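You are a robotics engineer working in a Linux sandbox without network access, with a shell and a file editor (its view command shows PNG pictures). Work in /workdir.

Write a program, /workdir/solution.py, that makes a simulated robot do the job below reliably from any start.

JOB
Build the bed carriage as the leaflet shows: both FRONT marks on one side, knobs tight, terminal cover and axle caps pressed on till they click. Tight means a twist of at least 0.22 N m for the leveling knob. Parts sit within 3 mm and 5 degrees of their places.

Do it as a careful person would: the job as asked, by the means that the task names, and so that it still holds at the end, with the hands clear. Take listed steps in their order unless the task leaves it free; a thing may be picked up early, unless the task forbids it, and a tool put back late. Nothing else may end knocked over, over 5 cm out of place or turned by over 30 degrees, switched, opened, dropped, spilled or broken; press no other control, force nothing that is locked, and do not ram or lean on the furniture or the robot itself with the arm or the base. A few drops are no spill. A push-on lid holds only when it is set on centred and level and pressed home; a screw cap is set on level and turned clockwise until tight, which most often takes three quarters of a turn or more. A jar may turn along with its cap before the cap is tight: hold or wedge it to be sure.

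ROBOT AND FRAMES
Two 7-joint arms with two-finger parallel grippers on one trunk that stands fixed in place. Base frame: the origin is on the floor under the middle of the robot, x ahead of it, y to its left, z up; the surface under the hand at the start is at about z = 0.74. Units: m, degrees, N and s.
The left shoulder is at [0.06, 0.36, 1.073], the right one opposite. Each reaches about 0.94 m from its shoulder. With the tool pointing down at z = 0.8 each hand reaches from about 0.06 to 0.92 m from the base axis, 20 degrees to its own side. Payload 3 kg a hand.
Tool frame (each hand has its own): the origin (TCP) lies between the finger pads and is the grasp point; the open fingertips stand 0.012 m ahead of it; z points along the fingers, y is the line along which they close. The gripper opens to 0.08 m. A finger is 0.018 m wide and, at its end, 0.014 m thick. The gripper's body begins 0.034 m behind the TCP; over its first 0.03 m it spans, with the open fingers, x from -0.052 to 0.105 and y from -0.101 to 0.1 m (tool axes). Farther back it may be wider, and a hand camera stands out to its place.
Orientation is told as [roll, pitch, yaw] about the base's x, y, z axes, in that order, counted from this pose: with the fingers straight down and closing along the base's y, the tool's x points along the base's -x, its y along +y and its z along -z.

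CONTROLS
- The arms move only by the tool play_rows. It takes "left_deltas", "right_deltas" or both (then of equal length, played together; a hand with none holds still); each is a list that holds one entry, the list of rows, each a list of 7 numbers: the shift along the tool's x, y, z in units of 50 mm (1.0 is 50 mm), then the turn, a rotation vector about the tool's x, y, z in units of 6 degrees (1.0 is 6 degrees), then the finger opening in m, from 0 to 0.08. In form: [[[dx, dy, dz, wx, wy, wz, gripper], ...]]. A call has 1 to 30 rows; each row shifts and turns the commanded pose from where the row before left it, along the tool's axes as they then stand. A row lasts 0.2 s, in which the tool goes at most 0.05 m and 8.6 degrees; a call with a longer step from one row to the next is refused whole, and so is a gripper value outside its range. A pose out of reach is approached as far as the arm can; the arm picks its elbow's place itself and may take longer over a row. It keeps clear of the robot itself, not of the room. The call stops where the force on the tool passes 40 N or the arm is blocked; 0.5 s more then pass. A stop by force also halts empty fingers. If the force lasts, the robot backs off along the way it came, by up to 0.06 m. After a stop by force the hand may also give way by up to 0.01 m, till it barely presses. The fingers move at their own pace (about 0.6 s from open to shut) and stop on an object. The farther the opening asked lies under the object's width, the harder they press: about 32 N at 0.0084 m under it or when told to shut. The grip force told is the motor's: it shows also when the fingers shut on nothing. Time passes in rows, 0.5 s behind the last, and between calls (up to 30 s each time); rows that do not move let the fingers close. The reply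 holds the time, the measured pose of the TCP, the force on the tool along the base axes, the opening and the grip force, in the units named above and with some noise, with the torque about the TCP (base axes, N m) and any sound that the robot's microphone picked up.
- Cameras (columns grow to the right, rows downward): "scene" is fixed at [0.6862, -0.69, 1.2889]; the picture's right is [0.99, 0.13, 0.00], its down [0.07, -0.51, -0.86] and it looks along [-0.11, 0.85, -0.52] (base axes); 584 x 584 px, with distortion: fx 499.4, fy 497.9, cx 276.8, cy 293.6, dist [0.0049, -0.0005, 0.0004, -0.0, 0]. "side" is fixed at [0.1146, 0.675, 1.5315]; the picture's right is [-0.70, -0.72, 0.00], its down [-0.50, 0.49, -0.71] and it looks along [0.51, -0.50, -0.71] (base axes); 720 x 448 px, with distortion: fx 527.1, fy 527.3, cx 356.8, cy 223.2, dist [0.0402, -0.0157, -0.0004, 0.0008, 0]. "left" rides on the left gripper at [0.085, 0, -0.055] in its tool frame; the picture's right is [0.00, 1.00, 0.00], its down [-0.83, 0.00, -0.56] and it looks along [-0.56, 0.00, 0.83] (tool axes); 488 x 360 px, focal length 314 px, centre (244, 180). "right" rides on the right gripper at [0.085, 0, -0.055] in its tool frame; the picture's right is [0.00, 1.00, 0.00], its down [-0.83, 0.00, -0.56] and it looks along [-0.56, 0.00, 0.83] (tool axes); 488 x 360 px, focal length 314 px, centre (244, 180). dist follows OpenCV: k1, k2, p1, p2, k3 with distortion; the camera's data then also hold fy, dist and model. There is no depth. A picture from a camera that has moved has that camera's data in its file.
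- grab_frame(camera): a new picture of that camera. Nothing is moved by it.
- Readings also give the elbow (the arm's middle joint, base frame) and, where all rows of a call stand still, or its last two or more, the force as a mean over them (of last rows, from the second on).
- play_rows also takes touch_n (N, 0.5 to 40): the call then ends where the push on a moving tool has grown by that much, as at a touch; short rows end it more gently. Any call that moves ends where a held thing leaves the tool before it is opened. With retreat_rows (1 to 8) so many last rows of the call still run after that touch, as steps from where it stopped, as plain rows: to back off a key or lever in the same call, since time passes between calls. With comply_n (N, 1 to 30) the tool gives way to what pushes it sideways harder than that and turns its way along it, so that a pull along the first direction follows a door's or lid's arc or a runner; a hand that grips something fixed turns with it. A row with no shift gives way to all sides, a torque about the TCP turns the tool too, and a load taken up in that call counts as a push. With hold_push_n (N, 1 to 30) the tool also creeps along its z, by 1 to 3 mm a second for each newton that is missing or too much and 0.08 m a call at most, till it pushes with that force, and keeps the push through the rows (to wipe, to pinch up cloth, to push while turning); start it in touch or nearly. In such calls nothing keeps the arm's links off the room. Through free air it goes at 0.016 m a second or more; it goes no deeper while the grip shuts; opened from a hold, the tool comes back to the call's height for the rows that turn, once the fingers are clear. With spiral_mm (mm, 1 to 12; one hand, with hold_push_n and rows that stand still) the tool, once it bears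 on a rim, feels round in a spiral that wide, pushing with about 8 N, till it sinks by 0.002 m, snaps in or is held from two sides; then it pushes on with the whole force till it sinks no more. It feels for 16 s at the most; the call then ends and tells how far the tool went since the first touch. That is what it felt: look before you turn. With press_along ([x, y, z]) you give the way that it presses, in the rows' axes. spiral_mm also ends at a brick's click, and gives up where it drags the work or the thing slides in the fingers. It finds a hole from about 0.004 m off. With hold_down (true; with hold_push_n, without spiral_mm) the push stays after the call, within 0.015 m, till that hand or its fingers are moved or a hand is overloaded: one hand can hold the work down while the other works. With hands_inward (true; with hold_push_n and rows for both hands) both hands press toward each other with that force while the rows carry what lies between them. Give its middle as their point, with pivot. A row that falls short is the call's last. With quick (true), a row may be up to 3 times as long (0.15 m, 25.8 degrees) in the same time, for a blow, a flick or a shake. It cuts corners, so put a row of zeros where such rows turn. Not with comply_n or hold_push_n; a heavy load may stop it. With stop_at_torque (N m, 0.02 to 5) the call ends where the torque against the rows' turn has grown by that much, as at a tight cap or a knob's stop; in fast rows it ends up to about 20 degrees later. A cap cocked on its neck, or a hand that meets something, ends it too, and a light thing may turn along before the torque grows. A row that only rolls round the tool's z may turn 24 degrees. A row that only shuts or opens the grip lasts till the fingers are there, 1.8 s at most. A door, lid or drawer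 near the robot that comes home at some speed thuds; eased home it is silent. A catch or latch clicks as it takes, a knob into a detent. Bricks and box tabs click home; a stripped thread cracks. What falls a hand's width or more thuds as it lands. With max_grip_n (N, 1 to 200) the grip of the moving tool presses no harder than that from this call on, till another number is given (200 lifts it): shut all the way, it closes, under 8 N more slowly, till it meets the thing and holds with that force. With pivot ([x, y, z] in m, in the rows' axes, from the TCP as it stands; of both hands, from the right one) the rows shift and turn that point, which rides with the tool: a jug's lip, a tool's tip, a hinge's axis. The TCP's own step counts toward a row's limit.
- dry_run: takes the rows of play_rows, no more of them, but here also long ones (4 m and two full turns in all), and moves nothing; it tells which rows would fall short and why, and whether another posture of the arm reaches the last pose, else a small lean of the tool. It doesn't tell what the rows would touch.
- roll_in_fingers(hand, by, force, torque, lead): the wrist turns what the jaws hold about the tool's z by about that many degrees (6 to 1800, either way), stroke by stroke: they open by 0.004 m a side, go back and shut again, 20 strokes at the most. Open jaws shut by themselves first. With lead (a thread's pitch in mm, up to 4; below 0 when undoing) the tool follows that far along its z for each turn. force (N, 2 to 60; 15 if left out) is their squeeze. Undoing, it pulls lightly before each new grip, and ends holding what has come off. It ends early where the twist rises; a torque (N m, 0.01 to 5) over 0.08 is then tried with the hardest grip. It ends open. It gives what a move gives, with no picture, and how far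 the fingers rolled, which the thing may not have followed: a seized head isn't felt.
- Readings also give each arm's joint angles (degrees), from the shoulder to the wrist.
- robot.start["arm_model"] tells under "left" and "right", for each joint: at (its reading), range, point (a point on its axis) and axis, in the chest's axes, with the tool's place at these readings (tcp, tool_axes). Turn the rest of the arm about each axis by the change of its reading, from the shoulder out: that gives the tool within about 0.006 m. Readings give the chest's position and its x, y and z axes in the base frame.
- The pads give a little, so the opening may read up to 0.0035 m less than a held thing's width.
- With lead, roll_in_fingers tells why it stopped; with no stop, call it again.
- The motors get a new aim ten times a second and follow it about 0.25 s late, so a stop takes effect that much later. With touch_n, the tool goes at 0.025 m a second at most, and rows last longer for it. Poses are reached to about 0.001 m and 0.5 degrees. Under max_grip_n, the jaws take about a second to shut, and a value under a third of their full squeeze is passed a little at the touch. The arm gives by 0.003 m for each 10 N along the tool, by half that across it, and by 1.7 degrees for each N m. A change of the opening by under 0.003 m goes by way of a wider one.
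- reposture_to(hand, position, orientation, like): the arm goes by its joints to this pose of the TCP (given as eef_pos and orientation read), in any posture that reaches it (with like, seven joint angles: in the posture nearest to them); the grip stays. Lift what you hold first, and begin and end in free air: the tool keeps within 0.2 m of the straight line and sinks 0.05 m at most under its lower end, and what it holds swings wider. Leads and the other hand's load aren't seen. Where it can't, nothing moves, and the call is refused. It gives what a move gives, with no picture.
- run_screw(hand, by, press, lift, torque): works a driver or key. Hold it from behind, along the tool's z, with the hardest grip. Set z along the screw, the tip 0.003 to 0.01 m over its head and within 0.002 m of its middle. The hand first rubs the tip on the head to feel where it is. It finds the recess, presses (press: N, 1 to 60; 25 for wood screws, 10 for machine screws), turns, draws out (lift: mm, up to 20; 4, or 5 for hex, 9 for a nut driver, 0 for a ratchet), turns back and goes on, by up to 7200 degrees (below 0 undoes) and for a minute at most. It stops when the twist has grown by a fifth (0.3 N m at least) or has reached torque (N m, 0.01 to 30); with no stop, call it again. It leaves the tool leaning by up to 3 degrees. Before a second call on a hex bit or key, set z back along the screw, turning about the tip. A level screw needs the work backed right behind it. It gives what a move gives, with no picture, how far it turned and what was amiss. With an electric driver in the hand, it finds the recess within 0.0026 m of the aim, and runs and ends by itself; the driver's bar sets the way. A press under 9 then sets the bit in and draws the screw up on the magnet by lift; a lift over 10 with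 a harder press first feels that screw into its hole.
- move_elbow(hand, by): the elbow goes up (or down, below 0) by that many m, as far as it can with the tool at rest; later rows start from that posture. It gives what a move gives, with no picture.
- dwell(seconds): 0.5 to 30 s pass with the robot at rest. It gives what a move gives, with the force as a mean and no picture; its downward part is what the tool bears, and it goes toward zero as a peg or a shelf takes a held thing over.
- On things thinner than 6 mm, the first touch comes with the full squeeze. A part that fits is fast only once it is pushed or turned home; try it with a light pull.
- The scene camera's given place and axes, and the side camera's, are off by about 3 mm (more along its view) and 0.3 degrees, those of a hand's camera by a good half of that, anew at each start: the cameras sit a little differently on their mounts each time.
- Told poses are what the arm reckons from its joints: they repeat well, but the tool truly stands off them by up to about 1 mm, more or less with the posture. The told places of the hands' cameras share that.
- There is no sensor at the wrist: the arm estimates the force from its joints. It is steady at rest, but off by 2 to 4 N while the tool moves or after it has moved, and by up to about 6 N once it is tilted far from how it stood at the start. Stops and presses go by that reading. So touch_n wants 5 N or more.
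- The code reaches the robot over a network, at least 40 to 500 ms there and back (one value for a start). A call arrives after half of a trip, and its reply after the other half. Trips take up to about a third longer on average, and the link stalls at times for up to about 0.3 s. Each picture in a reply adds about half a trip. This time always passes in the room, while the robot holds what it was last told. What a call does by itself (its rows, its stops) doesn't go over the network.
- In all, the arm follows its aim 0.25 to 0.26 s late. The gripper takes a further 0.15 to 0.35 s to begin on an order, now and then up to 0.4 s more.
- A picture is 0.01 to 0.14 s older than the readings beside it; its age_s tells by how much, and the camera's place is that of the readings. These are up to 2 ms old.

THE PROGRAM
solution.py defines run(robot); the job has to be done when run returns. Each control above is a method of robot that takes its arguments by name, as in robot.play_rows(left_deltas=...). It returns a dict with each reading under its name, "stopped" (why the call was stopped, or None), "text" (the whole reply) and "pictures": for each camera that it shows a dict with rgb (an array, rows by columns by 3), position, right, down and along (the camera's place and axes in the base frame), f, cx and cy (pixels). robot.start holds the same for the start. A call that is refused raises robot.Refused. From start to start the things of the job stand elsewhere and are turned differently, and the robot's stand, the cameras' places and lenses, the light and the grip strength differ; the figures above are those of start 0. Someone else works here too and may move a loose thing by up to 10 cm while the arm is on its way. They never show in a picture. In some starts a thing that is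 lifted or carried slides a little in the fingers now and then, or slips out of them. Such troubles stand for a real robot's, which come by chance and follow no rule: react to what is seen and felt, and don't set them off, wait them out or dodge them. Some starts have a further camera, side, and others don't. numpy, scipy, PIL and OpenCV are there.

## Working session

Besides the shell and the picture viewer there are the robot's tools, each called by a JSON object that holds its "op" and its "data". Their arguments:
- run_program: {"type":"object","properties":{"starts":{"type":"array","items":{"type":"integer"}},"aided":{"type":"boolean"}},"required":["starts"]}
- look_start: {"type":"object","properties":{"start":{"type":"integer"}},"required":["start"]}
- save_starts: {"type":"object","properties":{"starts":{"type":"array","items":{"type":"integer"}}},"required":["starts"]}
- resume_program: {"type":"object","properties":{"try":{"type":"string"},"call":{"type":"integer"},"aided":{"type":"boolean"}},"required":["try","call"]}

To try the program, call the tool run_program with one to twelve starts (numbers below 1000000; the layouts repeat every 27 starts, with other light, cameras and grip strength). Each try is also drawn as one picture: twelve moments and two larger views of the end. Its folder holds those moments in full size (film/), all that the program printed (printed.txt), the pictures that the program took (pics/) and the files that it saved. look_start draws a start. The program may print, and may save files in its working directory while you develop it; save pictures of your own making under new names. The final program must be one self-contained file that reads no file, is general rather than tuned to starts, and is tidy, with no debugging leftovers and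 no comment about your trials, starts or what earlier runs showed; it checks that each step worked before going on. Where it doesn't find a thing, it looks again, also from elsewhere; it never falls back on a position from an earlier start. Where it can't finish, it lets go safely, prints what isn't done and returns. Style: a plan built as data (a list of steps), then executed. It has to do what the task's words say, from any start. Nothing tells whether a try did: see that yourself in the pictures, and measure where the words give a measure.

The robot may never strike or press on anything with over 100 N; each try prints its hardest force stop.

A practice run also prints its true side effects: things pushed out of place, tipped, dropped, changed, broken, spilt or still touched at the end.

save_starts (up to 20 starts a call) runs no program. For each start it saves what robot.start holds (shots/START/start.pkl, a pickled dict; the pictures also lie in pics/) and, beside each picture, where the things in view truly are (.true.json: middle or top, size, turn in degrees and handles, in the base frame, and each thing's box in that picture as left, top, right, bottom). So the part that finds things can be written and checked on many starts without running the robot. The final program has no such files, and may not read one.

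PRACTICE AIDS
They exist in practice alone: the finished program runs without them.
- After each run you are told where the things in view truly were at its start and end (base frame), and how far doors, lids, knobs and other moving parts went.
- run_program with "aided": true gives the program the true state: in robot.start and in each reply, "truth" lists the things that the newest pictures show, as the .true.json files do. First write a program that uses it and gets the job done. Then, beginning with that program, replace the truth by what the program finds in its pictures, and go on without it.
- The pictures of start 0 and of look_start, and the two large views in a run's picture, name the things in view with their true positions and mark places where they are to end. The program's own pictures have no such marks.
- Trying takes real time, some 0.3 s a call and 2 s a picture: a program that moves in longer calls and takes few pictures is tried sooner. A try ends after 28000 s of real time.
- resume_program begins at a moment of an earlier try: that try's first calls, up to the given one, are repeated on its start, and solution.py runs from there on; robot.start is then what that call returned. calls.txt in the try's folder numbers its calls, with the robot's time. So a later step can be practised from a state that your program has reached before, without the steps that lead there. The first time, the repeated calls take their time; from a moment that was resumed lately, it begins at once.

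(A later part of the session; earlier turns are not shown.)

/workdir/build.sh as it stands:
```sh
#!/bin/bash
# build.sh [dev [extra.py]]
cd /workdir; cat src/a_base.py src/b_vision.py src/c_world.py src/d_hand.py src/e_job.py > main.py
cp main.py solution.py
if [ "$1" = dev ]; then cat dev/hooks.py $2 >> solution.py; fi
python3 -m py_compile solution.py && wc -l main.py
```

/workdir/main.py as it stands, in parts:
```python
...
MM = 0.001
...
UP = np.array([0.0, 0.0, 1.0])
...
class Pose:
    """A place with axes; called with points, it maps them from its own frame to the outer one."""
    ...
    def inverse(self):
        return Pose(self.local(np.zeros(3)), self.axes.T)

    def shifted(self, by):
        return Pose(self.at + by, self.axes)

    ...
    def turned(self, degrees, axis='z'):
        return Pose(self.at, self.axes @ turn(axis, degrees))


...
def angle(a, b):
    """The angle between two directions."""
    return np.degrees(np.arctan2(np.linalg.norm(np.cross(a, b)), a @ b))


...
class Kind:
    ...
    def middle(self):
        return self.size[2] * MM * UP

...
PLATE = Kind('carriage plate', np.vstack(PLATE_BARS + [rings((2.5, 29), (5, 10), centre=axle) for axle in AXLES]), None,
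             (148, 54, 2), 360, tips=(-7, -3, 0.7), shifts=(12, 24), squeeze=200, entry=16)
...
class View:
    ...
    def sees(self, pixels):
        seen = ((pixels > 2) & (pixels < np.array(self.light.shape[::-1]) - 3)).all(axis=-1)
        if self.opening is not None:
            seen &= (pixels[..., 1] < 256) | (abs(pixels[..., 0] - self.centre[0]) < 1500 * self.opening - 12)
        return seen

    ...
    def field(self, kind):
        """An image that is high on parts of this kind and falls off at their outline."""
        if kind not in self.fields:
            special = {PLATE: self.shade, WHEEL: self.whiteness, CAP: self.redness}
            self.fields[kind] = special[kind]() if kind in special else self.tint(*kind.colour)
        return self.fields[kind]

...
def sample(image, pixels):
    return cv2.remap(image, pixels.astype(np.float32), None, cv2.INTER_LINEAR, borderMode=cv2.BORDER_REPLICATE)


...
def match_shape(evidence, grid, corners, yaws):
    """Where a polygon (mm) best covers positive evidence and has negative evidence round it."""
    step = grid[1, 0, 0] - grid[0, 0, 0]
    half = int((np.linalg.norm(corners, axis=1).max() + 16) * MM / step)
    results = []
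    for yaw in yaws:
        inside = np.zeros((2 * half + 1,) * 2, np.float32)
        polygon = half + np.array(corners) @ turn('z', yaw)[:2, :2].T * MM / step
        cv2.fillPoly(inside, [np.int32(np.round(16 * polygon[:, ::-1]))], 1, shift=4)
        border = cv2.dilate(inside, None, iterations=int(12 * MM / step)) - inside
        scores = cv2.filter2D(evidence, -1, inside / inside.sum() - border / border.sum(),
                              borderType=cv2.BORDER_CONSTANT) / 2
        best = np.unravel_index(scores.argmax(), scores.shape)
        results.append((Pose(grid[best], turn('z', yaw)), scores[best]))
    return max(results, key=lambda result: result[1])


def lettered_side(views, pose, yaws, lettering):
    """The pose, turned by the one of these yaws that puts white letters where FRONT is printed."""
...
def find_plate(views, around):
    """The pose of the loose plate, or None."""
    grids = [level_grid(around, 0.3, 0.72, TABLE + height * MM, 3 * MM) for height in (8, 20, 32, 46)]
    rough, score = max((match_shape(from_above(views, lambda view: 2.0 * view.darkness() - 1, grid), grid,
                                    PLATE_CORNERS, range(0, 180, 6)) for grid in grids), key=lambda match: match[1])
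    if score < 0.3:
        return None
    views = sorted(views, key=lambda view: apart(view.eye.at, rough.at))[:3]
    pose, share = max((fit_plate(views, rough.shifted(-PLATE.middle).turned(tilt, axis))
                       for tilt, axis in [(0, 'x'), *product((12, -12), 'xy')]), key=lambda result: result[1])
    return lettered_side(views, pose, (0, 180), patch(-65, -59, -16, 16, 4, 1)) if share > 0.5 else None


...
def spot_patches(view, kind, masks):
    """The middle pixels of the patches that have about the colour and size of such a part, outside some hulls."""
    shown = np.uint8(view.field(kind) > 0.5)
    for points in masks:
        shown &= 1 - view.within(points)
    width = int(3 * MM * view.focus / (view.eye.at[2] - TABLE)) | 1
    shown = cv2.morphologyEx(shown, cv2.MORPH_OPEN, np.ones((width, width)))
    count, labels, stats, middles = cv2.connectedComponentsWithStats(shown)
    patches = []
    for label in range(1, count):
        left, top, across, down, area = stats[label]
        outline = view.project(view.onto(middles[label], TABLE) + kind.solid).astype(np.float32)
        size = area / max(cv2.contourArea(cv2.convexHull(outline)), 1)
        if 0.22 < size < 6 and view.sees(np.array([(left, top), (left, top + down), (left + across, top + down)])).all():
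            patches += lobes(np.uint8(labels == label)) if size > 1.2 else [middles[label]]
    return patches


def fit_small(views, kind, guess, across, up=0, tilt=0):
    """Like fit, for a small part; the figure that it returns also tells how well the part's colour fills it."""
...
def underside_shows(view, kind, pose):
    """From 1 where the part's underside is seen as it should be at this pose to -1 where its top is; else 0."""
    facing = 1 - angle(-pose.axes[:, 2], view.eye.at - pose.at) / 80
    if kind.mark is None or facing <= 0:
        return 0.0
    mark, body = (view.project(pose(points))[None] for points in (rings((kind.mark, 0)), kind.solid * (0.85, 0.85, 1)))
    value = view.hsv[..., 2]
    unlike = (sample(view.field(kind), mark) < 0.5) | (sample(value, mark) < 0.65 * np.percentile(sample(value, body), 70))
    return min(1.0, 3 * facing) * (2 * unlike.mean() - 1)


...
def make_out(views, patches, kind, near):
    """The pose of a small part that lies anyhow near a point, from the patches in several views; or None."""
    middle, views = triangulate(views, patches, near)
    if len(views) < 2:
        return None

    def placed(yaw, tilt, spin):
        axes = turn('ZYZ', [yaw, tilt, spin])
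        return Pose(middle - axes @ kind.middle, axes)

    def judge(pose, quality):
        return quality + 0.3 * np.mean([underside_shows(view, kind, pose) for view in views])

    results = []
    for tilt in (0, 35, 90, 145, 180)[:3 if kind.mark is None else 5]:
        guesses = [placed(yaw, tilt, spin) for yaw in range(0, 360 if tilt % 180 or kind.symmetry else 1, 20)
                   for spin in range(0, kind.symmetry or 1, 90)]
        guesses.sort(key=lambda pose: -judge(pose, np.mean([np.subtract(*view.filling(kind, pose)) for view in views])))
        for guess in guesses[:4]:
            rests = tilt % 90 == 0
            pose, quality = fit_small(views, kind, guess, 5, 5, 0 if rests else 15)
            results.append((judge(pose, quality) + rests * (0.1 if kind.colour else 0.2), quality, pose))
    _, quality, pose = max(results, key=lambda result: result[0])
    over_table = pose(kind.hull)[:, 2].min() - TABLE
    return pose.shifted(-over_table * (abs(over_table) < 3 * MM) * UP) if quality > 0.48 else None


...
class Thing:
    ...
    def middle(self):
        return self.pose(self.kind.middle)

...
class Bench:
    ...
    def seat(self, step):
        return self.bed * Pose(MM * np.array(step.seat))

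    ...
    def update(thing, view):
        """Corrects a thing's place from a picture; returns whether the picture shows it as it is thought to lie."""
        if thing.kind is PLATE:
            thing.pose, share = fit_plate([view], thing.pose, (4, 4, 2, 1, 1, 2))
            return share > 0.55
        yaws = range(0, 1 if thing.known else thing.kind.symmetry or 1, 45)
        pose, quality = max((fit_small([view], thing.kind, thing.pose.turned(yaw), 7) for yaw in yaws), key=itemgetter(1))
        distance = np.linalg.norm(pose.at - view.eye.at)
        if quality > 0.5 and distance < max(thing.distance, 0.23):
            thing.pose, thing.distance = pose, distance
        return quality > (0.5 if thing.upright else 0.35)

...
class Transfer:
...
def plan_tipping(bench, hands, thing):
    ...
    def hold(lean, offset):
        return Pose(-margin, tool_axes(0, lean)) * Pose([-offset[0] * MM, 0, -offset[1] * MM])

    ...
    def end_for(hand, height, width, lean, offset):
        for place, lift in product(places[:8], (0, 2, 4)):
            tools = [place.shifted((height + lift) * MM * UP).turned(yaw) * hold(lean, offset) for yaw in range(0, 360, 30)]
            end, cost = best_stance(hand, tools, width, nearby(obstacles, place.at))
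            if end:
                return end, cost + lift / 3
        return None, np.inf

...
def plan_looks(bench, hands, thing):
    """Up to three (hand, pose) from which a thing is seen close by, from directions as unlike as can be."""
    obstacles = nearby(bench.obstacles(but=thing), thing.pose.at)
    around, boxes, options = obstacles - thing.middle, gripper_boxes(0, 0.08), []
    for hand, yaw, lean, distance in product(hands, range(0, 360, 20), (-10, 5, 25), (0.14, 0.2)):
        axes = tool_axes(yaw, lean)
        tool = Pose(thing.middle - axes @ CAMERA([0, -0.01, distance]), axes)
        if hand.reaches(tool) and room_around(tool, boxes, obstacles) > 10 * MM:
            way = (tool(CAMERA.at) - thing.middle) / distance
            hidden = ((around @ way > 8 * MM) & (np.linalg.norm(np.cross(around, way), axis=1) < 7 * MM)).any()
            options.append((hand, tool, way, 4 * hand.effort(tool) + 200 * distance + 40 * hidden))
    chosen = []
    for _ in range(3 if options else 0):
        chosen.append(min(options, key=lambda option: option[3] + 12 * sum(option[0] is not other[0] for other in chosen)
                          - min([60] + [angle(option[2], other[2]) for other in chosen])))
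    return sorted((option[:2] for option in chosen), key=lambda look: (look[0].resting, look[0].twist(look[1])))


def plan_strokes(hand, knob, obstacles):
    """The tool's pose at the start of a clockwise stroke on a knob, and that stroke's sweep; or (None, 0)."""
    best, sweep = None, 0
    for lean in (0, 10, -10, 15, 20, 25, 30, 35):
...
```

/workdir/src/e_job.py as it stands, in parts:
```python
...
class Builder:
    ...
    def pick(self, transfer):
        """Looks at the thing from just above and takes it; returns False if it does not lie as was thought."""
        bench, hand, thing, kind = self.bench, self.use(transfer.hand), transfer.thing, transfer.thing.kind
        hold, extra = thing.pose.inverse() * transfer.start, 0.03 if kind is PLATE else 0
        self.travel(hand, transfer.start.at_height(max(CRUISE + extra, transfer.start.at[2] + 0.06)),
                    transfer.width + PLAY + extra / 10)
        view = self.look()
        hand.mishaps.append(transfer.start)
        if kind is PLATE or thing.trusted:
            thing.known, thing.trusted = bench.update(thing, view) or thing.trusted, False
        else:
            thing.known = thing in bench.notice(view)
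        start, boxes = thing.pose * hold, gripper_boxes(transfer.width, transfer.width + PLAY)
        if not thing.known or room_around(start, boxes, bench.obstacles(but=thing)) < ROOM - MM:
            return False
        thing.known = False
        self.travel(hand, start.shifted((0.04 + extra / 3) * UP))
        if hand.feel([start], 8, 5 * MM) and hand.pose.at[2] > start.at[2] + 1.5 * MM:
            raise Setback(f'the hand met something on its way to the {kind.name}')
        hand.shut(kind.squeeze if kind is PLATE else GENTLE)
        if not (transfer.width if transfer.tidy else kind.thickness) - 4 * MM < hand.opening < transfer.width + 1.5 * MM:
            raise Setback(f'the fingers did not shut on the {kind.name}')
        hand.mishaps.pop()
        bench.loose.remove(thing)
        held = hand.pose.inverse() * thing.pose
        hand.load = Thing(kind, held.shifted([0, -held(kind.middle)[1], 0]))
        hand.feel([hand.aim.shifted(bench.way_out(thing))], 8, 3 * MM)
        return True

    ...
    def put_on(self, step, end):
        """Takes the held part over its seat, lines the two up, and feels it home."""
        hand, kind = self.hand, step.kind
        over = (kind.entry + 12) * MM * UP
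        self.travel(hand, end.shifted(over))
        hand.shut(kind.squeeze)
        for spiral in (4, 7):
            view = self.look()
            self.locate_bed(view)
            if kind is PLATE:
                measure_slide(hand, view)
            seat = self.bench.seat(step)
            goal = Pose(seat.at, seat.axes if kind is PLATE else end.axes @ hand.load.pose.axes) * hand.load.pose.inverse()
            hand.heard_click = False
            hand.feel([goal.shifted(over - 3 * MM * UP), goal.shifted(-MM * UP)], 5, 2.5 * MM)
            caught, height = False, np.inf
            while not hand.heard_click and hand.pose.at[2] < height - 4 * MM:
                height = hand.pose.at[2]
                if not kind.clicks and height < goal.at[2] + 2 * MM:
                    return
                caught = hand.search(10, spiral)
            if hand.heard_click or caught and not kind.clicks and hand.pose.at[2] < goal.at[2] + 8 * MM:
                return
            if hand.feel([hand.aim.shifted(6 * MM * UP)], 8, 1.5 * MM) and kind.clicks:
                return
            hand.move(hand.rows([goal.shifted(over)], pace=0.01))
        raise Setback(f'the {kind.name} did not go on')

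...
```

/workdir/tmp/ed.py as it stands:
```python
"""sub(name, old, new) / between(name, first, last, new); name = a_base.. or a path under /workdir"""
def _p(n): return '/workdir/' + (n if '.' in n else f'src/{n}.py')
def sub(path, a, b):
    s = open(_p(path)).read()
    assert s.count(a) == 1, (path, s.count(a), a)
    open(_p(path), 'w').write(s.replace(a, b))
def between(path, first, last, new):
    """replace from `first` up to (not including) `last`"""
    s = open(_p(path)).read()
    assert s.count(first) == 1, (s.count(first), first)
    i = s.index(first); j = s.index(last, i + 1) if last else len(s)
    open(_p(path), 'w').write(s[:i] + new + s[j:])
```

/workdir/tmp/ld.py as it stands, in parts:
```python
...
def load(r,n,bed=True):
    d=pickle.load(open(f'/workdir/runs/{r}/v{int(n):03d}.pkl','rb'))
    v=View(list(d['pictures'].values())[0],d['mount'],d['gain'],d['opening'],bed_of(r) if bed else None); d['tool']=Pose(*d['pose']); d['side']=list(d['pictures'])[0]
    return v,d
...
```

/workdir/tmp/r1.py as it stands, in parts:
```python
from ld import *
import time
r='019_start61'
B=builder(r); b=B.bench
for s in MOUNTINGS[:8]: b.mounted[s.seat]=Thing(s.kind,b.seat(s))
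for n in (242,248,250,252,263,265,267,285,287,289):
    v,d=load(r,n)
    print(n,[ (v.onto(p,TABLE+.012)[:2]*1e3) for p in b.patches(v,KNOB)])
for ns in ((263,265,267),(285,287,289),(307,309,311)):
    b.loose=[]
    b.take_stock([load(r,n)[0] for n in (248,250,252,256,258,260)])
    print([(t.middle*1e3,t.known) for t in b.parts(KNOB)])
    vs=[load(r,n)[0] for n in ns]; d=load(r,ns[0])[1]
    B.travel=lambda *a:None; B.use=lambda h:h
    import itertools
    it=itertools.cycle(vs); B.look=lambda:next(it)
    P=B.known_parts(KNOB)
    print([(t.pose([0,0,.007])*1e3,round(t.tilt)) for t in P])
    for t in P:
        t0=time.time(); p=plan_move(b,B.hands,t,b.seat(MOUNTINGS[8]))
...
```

```bash
cd /workdir/tmp; cat > e1.py <<'EOF'
from ed import *
sub('b_vision', """        if 0.22 < size < 6 and view.sees(np.array([(left, top), (left, top + down), (left + across, top + down)])).all():
""", """        corners = np.array([(left, top), (left, top + down), (left + across, top + down)])
        if 0.22 < size < 6 and view.sees(corners).all():
""")
sub('b_vision', """    value = view.hsv[..., 2]
    unlike = (sample(view.field(kind), mark) < 0.5) | (sample(value, mark) < 0.65 * np.percentile(sample(value, body), 70))
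""", """    value = view.hsv[..., 2]
    dark = sample(value, mark) < 0.65 * np.percentile(sample(value, body), 70)
    unlike = dark | (sample(view.field(kind), mark) < 0.5)
""")
sub('c_world', """        pose, quality = max((fit_small([view], thing.kind, thing.pose.turned(yaw), 7) for yaw in yaws), key=itemgetter(1))
""", """        fits = [fit_small([view], thing.kind, thing.pose.turned(yaw), 7) for yaw in yaws]
        pose, quality = max(fits, key=itemgetter(1))
""")
sub('d_hand', """            tools = [place.shifted((height + lift) * MM * UP).turned(yaw) * hold(lean, offset) for yaw in range(0, 360, 30)]
""", """            middle = place.shifted((height + lift) * MM * UP)
            tools = [middle.turned(yaw) * hold(lean, offset) for yaw in range(0, 360, 30)]
""")
between('d_hand', """    chosen = []
    for _ in range(3 if options""", "    return sorted((option[:2]", """    chosen = []

    def cost_beside_chosen(option):
        hand, _, way, cost = option
        return (cost + 12 * sum(hand is not other[0] for other in chosen)
                - min([60] + [angle(way, other[2]) for other in chosen]))

    for _ in range(3 if options else 0):
        chosen.append(min(options, key=cost_beside_chosen))
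""")
sub('e_job', """        if not (transfer.width if transfer.tidy else kind.thickness) - 4 * MM < hand.opening < transfer.width + 1.5 * MM:
""", """        narrowest = transfer.width if transfer.tidy else kind.thickness
        if not narrowest - 4 * MM < hand.opening < transfer.width + 1.5 * MM:
""")
sub('e_job', """            goal = Pose(seat.at, seat.axes if kind is PLATE else end.axes @ hand.load.pose.axes) * hand.load.pose.inverse()
""", """            axes = seat.axes if kind is PLATE else end.axes @ hand.load.pose.axes
            goal = Pose(seat.at, axes) * hand.load.pose.inverse()
""")
sub('b_vision', "return max(results, key=lambda result: result[1])\n\n\ndef lettered", "return max(results, key=itemgetter(1))\n\n\ndef lettered")
sub('b_vision', "for grid in grids), key=lambda match: match[1])", "for grid in grids), key=itemgetter(1))")
sub('b_vision', "'xy')]), key=lambda result: result[1])", "'xy')]), key=itemgetter(1))")
sub('b_vision', "max(results, key=lambda result: result[0])", "max(results, key=itemgetter(0))")
EOF
python3 e1.py; cd ..; ./build.sh; awk 'length>120{print FILENAME": "FNR": "$0}' src/*.py; cd tmp; python3 r1.py | tail -4; sed -i "s/01\[48\]/01[489]/" q3.py; head -30 q3.py
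```

```text
1535 main.py
[(array([ 483.6, -292.8,  749.2]), False), (array([ 493.5, -267.3,  749.2]), False)]
[(array([ 494.7, -266.1,  753. ]), 157), (array([ 484.2, -292.9,  750.9]), 0)]
  plan ('right', 0.036000000000000004, array([  0. , -20. ,  74.1]), array([ 0., 45.,  0.]), array([ 495.7, -262.8,  756.8]), np.float64(15.861055757125124)) 0.07825303077697754
  plan ('right', 0.036000000000000004, array([ 0., 10., 60.]), array([ 0., 10., 15.]), array([ 482.7, -295.5,  760.3]), np.float64(3.1230844023176063)) 0.8743240833282471
from ld import *
import os
ims=[]
for r in sorted(x.split('/')[-1] for x in glob.glob('/workdir/runs/01[489]_start*')):
    try: b=bench_of(r)
    except Exception as e: print(r,e); continue
    ns=calls(r)[:6]; L=[load(r,n) for n in ns]; vs=sorted([v for v,d in L],key=lambda v:-v.eye.at[1])
    seen=b.take_stock(vs)
    T={tuple(t['centre']):t for v,d in L for t in d['truth']}.values()
    out=[]
    for k in (PLATE,)+SMALL_KINDS:
        tr=[np.array(t['centre']) for t in T if t['name']==k.name]; got=[t for t in b.parts(k) if t in seen]
        miss=[c for c in tr if not any(apart(c,t.middle)<.008 for t in got)]; false=[t.middle for t in got if not any(apart(c,t.middle)<.008 for c in tr)]
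        if miss or false: out.append(f"{k.name.split()[1]} miss {[(m[:2]*1e3).round().tolist() for m in miss]} false {[(m[:2]*1e3).round().tolist() for m in false]}")
    p=b.parts(PLATE)[0]; t=[t for t in T if t['name']==PLATE.name][0]
    print(r,'plate z',round(p.pose.at[2]*1e3,1),round(p.tilt,1),t['tilt'],t['foot_top_z'][0],'places',len(b.free_places(p,p.pose.at)),'; '.join(out))
    table=cv2.morphologyEx(b.bare, cv2.MORPH_CLOSE, np.ones((5, 5)))
    im=cv2.resize(np.uint8(b.bare*120+table*135),None,fx=4,fy=4,interpolation=cv2.INTER_NEAREST); im[:2]=90; im[:,:2]=90; cv2.putText(im,r,(4,14),0,.45,90,1); ims.append(im)
while len(ims)%4: ims.append(ims[0]*0)
cv2.imwrite('a.png',np.vstack([np.hstack(ims[i:i+4]) for i in range(0,len(ims),4)]))
```

```bash
cd /workdir/tmp; python3 q3.py | cut -c1-200; cd ..; ./build.sh
```

```text
014_start11 plate z 742.8 2.4 2 0.74 places 16 
014_start12 plate z 757.5 0.8 0 0.758 places 16 wheel miss [] false [[622.0, 641.0], [694.0, 33.0]]
014_start14 plate z 758.1 0.3 0 0.758 places 16 
014_start16 plate z 753.8 10.4 10 0.74 places 16 
014_start17 plate z 754.6 8.6 9 0.744 places 16 
014_start19 plate z 757.4 0.6 0 0.758 places 16 spacer miss [[631.0, 412.0]] false []
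014_start21 plate z 757.3 2.7 3 0.752 places 16 
014_start22 plate z 750.8 5.9 6 0.74 places 16 
014_start26 plate z 757.2 8.0 8 0.744 places 16 
014_start3 plate z 750.7 8.5 8 0.74 places 16 
018_start36 plate z 753.4 7.8 8 0.74 places 16 
018_start39 plate z 757.8 0.5 0 0.758 places 16 wheel miss [] false [[1097.0, -244.0]]
018_start41 plate z 758.9 0.5 0 0.758 places 16 
018_start42 plate z 757.3 0.6 0 0.758 places 16 
018_start43 plate z 753.7 10.6 10 0.74 places 16 
018_start44 plate z 756.1 8.9 9 0.744 places 16 
018_start46 plate z 758.7 0.2 0 0.758 places 16 spacer miss [[631.0, 412.0]] false []
018_start47 plate z 740.0 0.0 0 0.74 places 16 wheel miss [] false [[1047.0, 300.0]]
018_start49 plate z 750.3 5.5 6 0.74 places 16 
018_start50 plate z 757.1 0.6 0 0.758 places 16 spacer miss [[478.0, 286.0]] false []
019_start54 plate z 750.9 6.6 6 0.744 places 16 
019_start55 plate z 755.6 11.1 11 0.74 places 16 
019_start56 plate z 749.7 6.8 7 0.74 places 16 
019_start58 plate z 748.8 7.5 7 0.74 places 16 
019_start59 plate z 757.5 1.0 0 0.758 places 16 
019_start60 plate z 756.8 0.1 0 0.758 places 16 
019_start61 plate z 753.3 9.0 9 0.74 places 16 
019_start62 plate z 757.7 0.4 0 0.758 places 16 
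019_start64 plate z 740.0 0.0 0 0.74 places 16 
019_start67 plate z 752.6 9.3 9 0.74 places 16 wheel miss [] false [[1024.0, 301.0]]
019_start72 plate z 756.7 0.6 0 0.758 places 16 
019_start74 plate z 740.0 0.0 0 0.74 places 16 
1535 main.py
```

{"op": "run_program", "data": {"starts": [111,115,119,122,125,127,129,130,131,132,133,134]}}

```text
start 111: the program ran to its end; ended at 995 s after 461 calls; force stops 0; side effects: none; picture: runs/020_start111/film.png
truly, at the start (base frame, m): silicone spacer middle [0.825, 0.027, 0.749], turned -56.0 degrees; silicone spacer middle [0.627, -0.021, 0.749], turned -98.0 degrees; silicone spacer middle [0.569, 0.337, 0.749], turned 167.0 degrees; silicone spacer middle [0.685, 0.35, 0.749], turned 26.0 degrees; carriage plate middle [0.681, 0.255, 0.765], turned -8.0 degrees; guide wheel middle [0.86, -0.215, 0.745], turned 28.0 degrees; guide wheel middle [0.59, -0.066, 0.745], turned 132.0 degrees; guide wheel middle [0.768, -0.202, 0.745], turned 15.0 degrees; terminal cover middle [0.617, 0.026, 0.747], turned -143.0 degrees; leveling knob middle [0.635, -0.275, 0.747], turned -90.0 degrees; leveling knob middle [0.635, -0.345, 0.747], turned -90.0 degrees; leveling knob middle [0.705, -0.275, 0.747], turned -90.0 degrees; leveling knob middle [0.701, -0.362, 0.747], turned -141.0 degrees; axle cap middle [0.835, -0.26, 0.747], turned -90.0 degrees; axle cap middle [0.818, -0.33, 0.747], turned 97.0 degrees; axle cap middle [0.835, -0.38, 0.747], turned -90.0 degrees
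truly, at the end (base frame, m): silicone spacer middle [0.698, -0.021, 0.762], turned -26.0 degrees; silicone spacer middle [0.822, -0.022, 0.762], turned -79.0 degrees; silicone spacer middle [0.821, -0.158, 0.762], turned 123.0 degrees; silicone spacer middle [0.698, -0.158, 0.762], turned -4.0 degrees; carriage plate middle [0.76, -0.091, 0.785], turned -90.0 degrees; guide wheel middle [0.733, -0.07, 0.786], turned 59.0 degrees; guide wheel middle [0.786, -0.071, 0.786], turned 102.0 degrees; guide wheel middle [0.759, -0.111, 0.786], turned -105.0 degrees; terminal cover middle [0.828, -0.09, 0.76], turned 90.0 degrees; leveling knob middle [0.697, -0.158, 0.783], turned -130.0 degrees; leveling knob middle [0.697, -0.022, 0.783], turned -98.0 degrees; leveling knob middle [0.821, -0.022, 0.783], turned -73.0 degrees; leveling knob middle [0.821, -0.158, 0.783], turned -163.0 degrees; axle cap middle [0.733, -0.071, 0.798], turned -106.0 degrees; axle cap middle [0.787, -0.071, 0.798], turned 67.0 degrees; axle cap middle [0.76, -0.111, 0.798], turned -136.0 degrees
done: survey the table
done: mount the terminal cover at (69, 0)
done: mount the silicone spacer at (62, 68)
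done: mount the silicone spacer at (62, -68)
done: mount the silicone spacer at (-62, -68)
done: mount the silicone spacer at (-62, 68)
done: bring in the leveling knobs
done: bring in the guide wheels
done: bring in the axle caps
done: mount the carriage plate at (0, 0)
done: mount the leveling knob at (62, 68)
done: tighten the leveling knob at (62, 68)
done: mount the leveling knob at (62, -68)
done: tighten the leveling knob at (62, -68)
done: mount the leveling knob at (-62, -68)
done: tighten the leveling knob at (-62, -68)
done: mount the leveling knob at (-62, 68)
done: tighten the leveling knob at (-62, 68)
done: mount the guide wheel at (27, 20)
done: mount the guide wheel at (0, -20)
done: mount the guide wheel at (-27, 20)
done: mount the axle cap at (27, 20)
done: mount the axle cap at (0, -20)
done: mount the axle cap at (-27, 20)

start 115: the program ran to its end; ended at 866 s after 467 calls; force stops 0; side effects: none; picture: runs/020_start115/film.png
truly, at the start (base frame, m): silicone spacer middle [0.631, 0.144, 0.749], turned -8.0 degrees; silicone spacer middle [0.712, 0.096, 0.749], turned 145.0 degrees; silicone spacer middle [0.545, 0.357, 0.749], turned -117.0 degrees; silicone spacer middle [0.454, 0.063, 0.749], turned -29.0 degrees; carriage plate middle [0.509, 0.302, 0.767], turned -172.0 degrees; guide wheel middle [0.661, -0.389, 0.745], turned 168.0 degrees; guide wheel middle [0.736, -0.087, 0.745], turned -116.0 degrees; guide wheel middle [0.757, -0.302, 0.745], turned 5.0 degrees; terminal cover middle [0.48, 0.12, 0.747], turned -90.0 degrees; leveling knob middle [0.485, -0.225, 0.747], turned -90.0 degrees; leveling knob middle [0.485, -0.295, 0.747], turned -90.0 degrees; leveling knob middle [0.555, -0.225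, 0.747], turned -90.0 degrees; leveling knob middle [0.555, -0.295, 0.747], turned -90.0 degrees; axle cap middle [0.685, -0.21, 0.747], turned -90.0 degrees; axle cap middle [0.667, -0.287, 0.747], turned 105.0 degrees; axle cap middle [0.685, -0.33, 0.747], turned -90.0 degrees
truly, at the end (base frame, m): silicone spacer middle [0.673, 0.029, 0.762], turned -23.0 degrees; silicone spacer middle [0.549, -0.107, 0.762], turned 114.0 degrees; silicone spacer middle [0.548, 0.029, 0.762], turned -147.0 degrees; silicone spacer middle [0.673, -0.107, 0.762], turned -48.0 degrees; carriage plate middle [0.61, -0.039, 0.785], turned -90.0 degrees; guide wheel middle [0.583, -0.019, 0.786], turned 152.0 degrees; guide wheel middle [0.637, -0.019, 0.786], turned -115.0 degrees; guide wheel middle [0.61, -0.059, 0.786], turned 40.0 degrees; terminal cover middle [0.679, -0.04, 0.76], turned -90.0 degrees; leveling knob middle [0.672, -0.108, 0.783], turned -121.0 degrees; leveling knob middle [0.548, 0.028, 0.783], turned -99.0 degrees; leveling knob middle [0.672, 0.028, 0.783], turned -115.0 degrees; leveling knob middle [0.548, -0.108, 0.783], turned -98.0 degrees; axle cap middle [0.583, -0.019, 0.798], turned -7.0 degrees; axle cap middle [0.637, -0.019, 0.798], turned 90.0 degrees; axle cap middle [0.61, -0.059, 0.798], turned -106.0 degrees
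done: survey the table
done: mount the terminal cover at (69, 0)
done: mount the silicone spacer at (62, 68)
done: mount the silicone spacer at (62, -68)
done: mount the silicone spacer at (-62, -68)
done: mount the silicone spacer at (-62, 68)
done: bring in the leveling knobs
done: bring in the guide wheels
done: bring in the axle caps
done: mount the carriage plate at (0, 0)
done: mount the leveling knob at (62, 68)
done: tighten the leveling knob at (62, 68)
done: mount the leveling knob at (62, -68)
done: tighten the leveling knob at (62, -68)
done: mount the leveling knob at (-62, -68)
done: tighten the leveling knob at (-62, -68)
done: mount the leveling knob at (-62, 68)
done: tighten the leveling knob at (-62, 68)
done: mount the guide wheel at (27, 20)
done: mount the guide wheel at (0, -20)
done: mount the guide wheel at (-27, 20)
done: mount the axle cap at (27, 20)
done: mount the axle cap at (0, -20)
mount the axle cap at (-27, 20): the axle cap left the fingers
done: mount the axle cap at (-27, 20)

start 119: the program ran to its end; ended at 848 s after 405 calls; force stops 0; side effects: none; picture: runs/020_start119/film.png
truly, at the start (base frame, m): silicone spacer middle [0.591, 0.483, 0.749], turned 166.0 degrees; silicone spacer middle [0.566, 0.448, 0.749], turned -164.0 degrees; silicone spacer middle [0.623, 0.287, 0.749], turned -6.0 degrees; silicone spacer middle [0.57, 0.372, 0.749], turned -146.0 degrees; carriage plate middle [0.75, 0.445, 0.758], turned 101.0 degrees; guide wheel middle [0.857, -0.023, 0.745], turned 136.0 degrees; guide wheel middle [0.666, -0.257, 0.745], turned -2.0 degrees; guide wheel middle [0.821, -0.175, 0.745], turned -170.0 degrees; terminal cover middle [0.561, 0.226, 0.747], turned -94.0 degrees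; leveling knob middle [0.578, -0.035, 0.747], turned -70.0 degrees; leveling knob middle [0.582, -0.157, 0.747], turned -151.0 degrees; leveling knob middle [0.646, -0.048, 0.747], turned -88.0 degrees; leveling knob middle [0.741, -0.134, 0.747], turned -85.0 degrees; axle cap middle [0.851, 0.027, 0.747], turned -97.0 degrees; axle cap middle [0.796, -0.102, 0.747], turned -81.0 degrees; axle cap middle [0.8, -0.061, 0.747], turned -128.0 degrees
truly, at the end (base frame, m): silicone spacer middle [0.648, 0.178, 0.762], turned 136.0 degrees; silicone spacer middle [0.648, 0.041, 0.762], turned 151.0 degrees; silicone spacer middle [0.772, 0.178, 0.762], turned -21.0 degrees; silicone spacer middle [0.772, 0.041, 0.762], turned -162.0 degrees; carriage plate middle [0.711, 0.11, 0.785], turned -90.0 degrees; guide wheel middle [0.683, 0.13, 0.786], turned 106.0 degrees; guide wheel middle [0.711, 0.09, 0.786], turned 28.0 degrees; guide wheel middle [0.738, 0.13, 0.786], turned -141.0 degrees; terminal cover middle [0.779, 0.109, 0.76], turned -90.0 degrees; leveling knob middle [0.648, 0.041, 0.783], turned -129.0 degrees; leveling knob middle [0.772, 0.041, 0.783], turned -166.0 degrees; leveling knob middle [0.772, 0.177, 0.783], turned -119.0 degrees; leveling knob middle [0.648, 0.177, 0.783], turned -96.0 degrees; axle cap middle [0.738, 0.13, 0.798], turned 53.0 degrees; axle cap middle [0.711, 0.09, 0.798], turned -21.0 degrees; axle cap middle [0.684, 0.13, 0.798], turned -82.0 degrees
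done: survey the table
mount the terminal cover at (69, 0): the fingers did not shut on the terminal cover
done: mount the terminal cover at (69, 0)
done: mount the silicone spacer at (62, 68)
done: mount the silicone spacer at (62, -68)
done: mount the silicone spacer at (-62, -68)
done: mount the silicone spacer at (-62, 68)
done: bring in the leveling knobs
done: bring in the guide wheels
done: bring in the axle caps
done: mount the carriage plate at (0, 0)
done: mount the leveling knob at (62, 68)
done: tighten the leveling knob at (62, 68)
done: mount the leveling knob at (62, -68)
done: tighten the leveling knob at (62, -68)
done: mount the leveling knob at (-62, -68)
done: tighten the leveling knob at (-62, -68)
done: mount the leveling knob at (-62, 68)
done: tighten the leveling knob at (-62, 68)
done: mount the guide wheel at (27, 20)
done: mount the guide wheel at (0, -20)
done: mount the guide wheel at (-27, 20)
done: mount the axle cap at (27, 20)
done: mount the axle cap at (0, -20)
done: mount the axle cap at (-27, 20)

start 122: the program ran to its end; ended at 771 s after 374 calls; force stops 0; side effects: none; picture: runs/020_start122/film.png
truly, at the start (base frame, m): silicone spacer middle [0.555, 0.504, 0.749], turned 81.0 degrees; silicone spacer middle [0.464, 0.194, 0.749], turned -33.0 degrees; silicone spacer middle [0.516, 0.603, 0.749], turned 102.0 degrees; silicone spacer middle [0.69, 0.502, 0.749], turned -53.0 degrees; carriage plate middle [0.646, 0.406, 0.772], turned -38.0 degrees; guide wheel middle [0.668, 0.267, 0.745], turned 12.0 degrees; guide wheel middle [0.753, -0.104, 0.745], turned -82.0 degrees; guide wheel middle [0.636, -0.211, 0.745], turned 59.0 degrees; terminal cover middle [0.457, 0.094, 0.747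], turned 157.0 degrees; leveling knob middle [0.454, -0.064, 0.747], turned -77.0 degrees; leveling knob middle [0.528, -0.2, 0.747], turned -97.0 degrees; leveling knob middle [0.539, -0.053, 0.747], turned -123.0 degrees; leveling knob middle [0.56, -0.117, 0.747], turned -91.0 degrees; axle cap middle [0.783, -0.011, 0.747], turned -100.0 degrees; axle cap middle [0.683, -0.118, 0.747], turned -104.0 degrees; axle cap middle [0.806, -0.162, 0.747], turned -121.0 degrees
truly, at the end (base frame, m): silicone spacer middle [0.672, 0.177, 0.762], turned 51.0 degrees; silicone spacer middle [0.549, 0.042, 0.762], turned -33.0 degrees; silicone spacer middle [0.673, 0.042, 0.762], turned 42.0 degrees; silicone spacer middle [0.549, 0.178, 0.762], turned -128.0 degrees; carriage plate middle [0.611, 0.11, 0.785], turned -90.0 degrees; guide wheel middle [0.584, 0.13, 0.786], turned 58.0 degrees; guide wheel middle [0.638, 0.13, 0.786], turned -72.0 degrees; guide wheel middle [0.611, 0.09, 0.786], turned 121.0 degrees; terminal cover middle [0.679, 0.109, 0.76], turned 90.0 degrees; leveling knob middle [0.548, 0.042, 0.783], turned -101.0 degrees; leveling knob middle [0.548, 0.178, 0.783], turned -105.0 degrees; leveling knob middle [0.672, 0.178, 0.783], turned -129.0 degrees; leveling knob middle [0.672, 0.042, 0.783], turned -109.0 degrees; axle cap middle [0.584, 0.13, 0.798], turned -71.0 degrees; axle cap middle [0.638, 0.13, 0.798], turned -88.0 degrees; axle cap middle [0.611, 0.09, 0.798], turned -75.0 degrees
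done: survey the table
done: mount the terminal cover at (69, 0)
done: mount the silicone spacer at (62, 68)
done: mount the silicone spacer at (62, -68)
done: mount the silicone spacer at (-62, -68)
done: mount the silicone spacer at (-62, 68)
done: bring in the leveling knobs
done: bring in the guide wheels
done: bring in the axle caps
done: mount the carriage plate at (0, 0)
done: mount the leveling knob at (62, 68)
done: tighten the leveling knob at (62, 68)
done: mount the leveling knob at (62, -68)
done: tighten the leveling knob at (62, -68)
done: mount the leveling knob at (-62, -68)
done: tighten the leveling knob at (-62, -68)
done: mount the leveling knob at (-62, 68)
done: tighten the leveling knob at (-62, 68)
done: mount the guide wheel at (27, 20)
done: mount the guide wheel at (0, -20)
done: mount the guide wheel at (-27, 20)
done: mount the axle cap at (27, 20)
done: mount the axle cap at (0, -20)
done: mount the axle cap at (-27, 20)

start 125: the program ran to its end; ended at 1028 s after 413 calls; force stops 0; side effects: none; picture: runs/020_start125/film.png
truly, at the start (base frame, m): silicone spacer middle [0.616, 0.601, 0.749], turned 72.0 degrees; silicone spacer middle [0.508, 0.247, 0.749], turned -85.0 degrees; silicone spacer middle [0.487, 0.366, 0.749], turned -54.0 degrees; silicone spacer middle [0.507, 0.164, 0.749], turned -82.0 degrees; carriage plate middle [0.711, 0.368, 0.77], turned 91.0 degrees; guide wheel middle [0.768, -0.036, 0.745], turned 1.0 degrees; guide wheel middle [0.804, 0.083, 0.745], turned 58.0 degrees; guide wheel middle [0.527, 0.082, 0.745], turned 106.0 degrees; terminal cover middle [0.539, 0.365, 0.747], turned 67.0 degrees; leveling knob middle [0.533, -0.04, 0.747], turned -74.0 degrees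; leveling knob middle [0.664, -0.084, 0.747], turned -89.0 degrees; leveling knob middle [0.597, -0.083, 0.747], turned -95.0 degrees; leveling knob middle [0.512, -0.148, 0.747], turned -87.0 degrees; axle cap middle [0.61, -0.038, 0.747], turned -122.0 degrees; axle cap middle [0.808, -0.122, 0.747], turned -58.0 degrees; axle cap middle [0.726, -0.065, 0.747], turned -124.0 degrees
truly, at the end (base frame, m): silicone spacer middle [0.598, 0.042, 0.762], turned 28.0 degrees; silicone spacer middle [0.722, 0.042, 0.762], turned -100.0 degrees; silicone spacer middle [0.599, 0.178, 0.762], turned -56.0 degrees; silicone spacer middle [0.723, 0.178, 0.762], turned -81.0 degrees; carriage plate middle [0.66, 0.11, 0.785], turned -90.0 degrees; guide wheel middle [0.661, 0.09, 0.786], turned 31.0 degrees; guide wheel middle [0.634, 0.131, 0.786], turned 62.0 degrees; guide wheel middle [0.688, 0.131, 0.786], turned 75.0 degrees; terminal cover middle [0.729, 0.11, 0.76], turned 90.0 degrees; leveling knob middle [0.598, 0.178, 0.783], turned -129.0 degrees; leveling knob middle [0.722, 0.178, 0.783], turned -99.0 degrees; leveling knob middle [0.722, 0.042, 0.783], turned -117.0 degrees; leveling knob middle [0.598, 0.042, 0.783], turned -113.0 degrees; axle cap middle [0.634, 0.131, 0.798], turned 149.0 degrees; axle cap middle [0.66, 0.09, 0.798], turned -43.0 degrees; axle cap middle [0.688, 0.13, 0.798], turned -124.0 degrees
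done: survey the table
done: mount the terminal cover at (69, 0)
done: mount the silicone spacer at (62, 68)
done: mount the silicone spacer at (62, -68)
done: mount the silicone spacer at (-62, -68)
done: mount the silicone spacer at (-62, 68)
done: bring in the leveling knobs
done: bring in the guide wheels
done: bring in the axle caps
done: mount the carriage plate at (0, 0)
done: mount the leveling knob at (62, 68)
done: tighten the leveling knob at (62, 68)
done: mount the leveling knob at (62, -68)
done: tighten the leveling knob at (62, -68)
done: mount the leveling knob at (-62, -68)
done: tighten the leveling knob at (-62, -68)
done: mount the leveling knob at (-62, 68)
done: tighten the leveling knob at (-62, 68)
done: mount the guide wheel at (27, 20)
done: mount the guide wheel at (0, -20)
done: mount the guide wheel at (-27, 20)
mount the axle cap at (27, 20): the axle cap left the fingers
done: mount the axle cap at (27, 20)
done: mount the axle cap at (0, -20)
done: mount the axle cap at (-27, 20)

start 127: the program ran to its end; ended at 968 s after 475 calls; force stops 0; side effects: none; picture: runs/020_start127/film.png
truly, at the start (base frame, m): silicone spacer middle [0.565, 0.122, 0.749], turned 76.0 degrees; silicone spacer middle [0.65, 0.36, 0.749], turned -137.0 degrees; silicone spacer middle [0.74, 0.06, 0.749], turned -18.0 degrees; silicone spacer middle [0.631, 0.412, 0.749], turned 169.0 degrees; carriage plate middle [0.658, 0.321, 0.772], turned 73.0 degrees; guide wheel middle [0.702, -0.16, 0.745], turned 23.0 degrees; guide wheel middle [0.647, -0.177, 0.745], turned -88.0 degrees; guide wheel middle [0.747, -0.239, 0.745], turned 28.0 degrees; terminal cover middle [0.489, 0.114, 0.747], turned -96.0 degrees;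 leveling knob middle [0.468, -0.155, 0.747], turned -64.0 degrees; leveling knob middle [0.497, -0.255, 0.747], turned -77.0 degrees; leveling knob middle [0.595, -0.231, 0.747], turned -114.0 degrees; leveling knob middle [0.603, -0.34, 0.747], turned -82.0 degrees; axle cap middle [0.653, -0.238, 0.747], turned -94.0 degrees; axle cap middle [0.702, -0.269, 0.747], turned -125.0 degrees; axle cap middle [0.665, -0.371, 0.747], turned -98.0 degrees
truly, at the end (base frame, m): silicone spacer middle [0.673, -0.109, 0.762], turned 75.0 degrees; silicone spacer middle [0.549, -0.109, 0.762], turned 179.0 degrees; silicone spacer middle [0.672, 0.028, 0.762], turned -20.0 degrees; silicone spacer middle [0.548, 0.028, 0.762], turned 140.0 degrees; carriage plate middle [0.61, -0.04, 0.785], turned -90.0 degrees; guide wheel middle [0.583, -0.02, 0.786], turned -98.0 degrees; guide wheel middle [0.637, -0.02, 0.786], turned -13.0 degrees; guide wheel middle [0.61, -0.06, 0.786], turned 119.0 degrees; terminal cover middle [0.679, -0.041, 0.76], turned -90.0 degrees; leveling knob middle [0.672, 0.027, 0.783], turned -104.0 degrees; leveling knob middle [0.548, -0.109, 0.783], turned -102.0 degrees; leveling knob middle [0.672, -0.109, 0.783], turned -154.0 degrees; leveling knob middle [0.548, 0.027, 0.783], turned -42.0 degrees; axle cap middle [0.637, -0.02, 0.798], turned -79.0 degrees; axle cap middle [0.61, -0.06, 0.798], turned -35.0 degrees; axle cap middle [0.583, -0.02, 0.798], turned -113.0 degrees
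done: survey the table
done: mount the terminal cover at (69, 0)
done: mount the silicone spacer at (62, 68)
done: mount the silicone spacer at (62, -68)
done: mount the silicone spacer at (-62, -68)
done: mount the silicone spacer at (-62, 68)
done: bring in the leveling knobs
done: bring in the guide wheels
done: bring in the axle caps
done: mount the carriage plate at (0, 0)
done: mount the leveling knob at (62, 68)
done: tighten the leveling knob at (62, 68)
done: mount the leveling knob at (62, -68)
done: tighten the leveling knob at (62, -68)
mount the leveling knob at (-62, -68): the leveling knob left the fingers
done: mount the leveling knob at (-62, -68)
done: tighten the leveling knob at (-62, -68)
done: mount the leveling knob at (-62, 68)
done: tighten the leveling knob at (-62, 68)
done: mount the guide wheel at (27, 20)
done: mount the guide wheel at (0, -20)
done: mount the guide wheel at (-27, 20)
done: mount the axle cap at (27, 20)
done: mount the axle cap at (0, -20)
done: mount the axle cap at (-27, 20)

start 129: the program ran to its end; ended at 907 s after 482 calls; force stops 0; side effects: none; picture: runs/020_start129/film.png
truly, at the start (base frame, m): silicone spacer middle [0.57, -0.013, 0.749], turned -108.0 degrees; silicone spacer middle [0.881, 0.14, 0.749], turned 1.0 degrees; silicone spacer middle [0.549, 0.025, 0.749], turned -92.0 degrees; silicone spacer middle [0.798, 0.178, 0.749], turned 143.0 degrees; carriage plate middle [0.626, 0.215, 0.771], turned -69.0 degrees; guide wheel middle [0.719, -0.286, 0.745], turned 4.0 degrees; guide wheel middle [0.847, -0.232, 0.745], turned 169.0 degrees; guide wheel middle [0.735, -0.225, 0.745], turned 151.0 degrees; terminal cover middle [0.562, 0.148, 0.747], turned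 -72.0 degrees; leveling knob middle [0.561, -0.114, 0.747], turned -71.0 degrees; leveling knob middle [0.582, -0.25, 0.747], turned -118.0 degrees; leveling knob middle [0.69, -0.171, 0.747], turned -101.0 degrees; leveling knob middle [0.657, -0.246, 0.747], turned 28.0 degrees; axle cap middle [0.876, -0.132, 0.747], turned -84.0 degrees; axle cap middle [0.796, -0.188, 0.747], turned -60.0 degrees; axle cap middle [0.784, -0.225, 0.747], turned -69.0 degrees
truly, at the end (base frame, m): silicone spacer middle [0.772, -0.059, 0.762], turned -121.0 degrees; silicone spacer middle [0.647, 0.077, 0.762], turned -45.0 degrees; silicone spacer middle [0.772, 0.078, 0.762], turned -78.0 degrees; silicone spacer middle [0.648, -0.059, 0.762], turned 158.0 degrees; carriage plate middle [0.711, 0.01, 0.785], turned -90.0 degrees; guide wheel middle [0.711, -0.01, 0.786], turned 46.0 degrees; guide wheel middle [0.684, 0.031, 0.786], turned -165.0 degrees; guide wheel middle [0.738, 0.03, 0.786], turned -135.0 degrees; terminal cover middle [0.779, 0.01, 0.76], turned -90.0 degrees; leveling knob middle [0.772, 0.077, 0.783], turned -97.0 degrees; leveling knob middle [0.648, 0.078, 0.783], turned -130.0 degrees; leveling knob middle [0.772, -0.059, 0.783], turned -140.0 degrees; leveling knob middle [0.648, -0.059, 0.783], turned -2.0 degrees; axle cap middle [0.684, 0.03, 0.798], turned -23.0 degrees; axle cap middle [0.738, 0.03, 0.798], turned -60.0 degrees; axle cap middle [0.711, -0.01, 0.798], turned -8.0 degrees
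done: survey the table
done: mount the terminal cover at (69, 0)
done: mount the silicone spacer at (62, 68)
done: mount the silicone spacer at (62, -68)
done: mount the silicone spacer at (-62, -68)
done: mount the silicone spacer at (-62, 68)
done: bring in the leveling knobs
done: bring in the guide wheels
done: bring in the axle caps
done: mount the carriage plate at (0, 0)
done: mount the leveling knob at (62, 68)
done: tighten the leveling knob at (62, 68)
done: mount the leveling knob at (62, -68)
done: tighten the leveling knob at (62, -68)
done: mount the leveling knob at (-62, -68)
done: tighten the leveling knob at (-62, -68)
done: mount the leveling knob at (-62, 68)
done: tighten the leveling knob at (-62, 68)
done: mount the guide wheel at (27, 20)
mount the guide wheel at (0, -20): the fingers did not shut on the guide wheel
done: mount the guide wheel at (0, -20)
mount the guide wheel at (-27, 20): the guide wheel is not seen in its place
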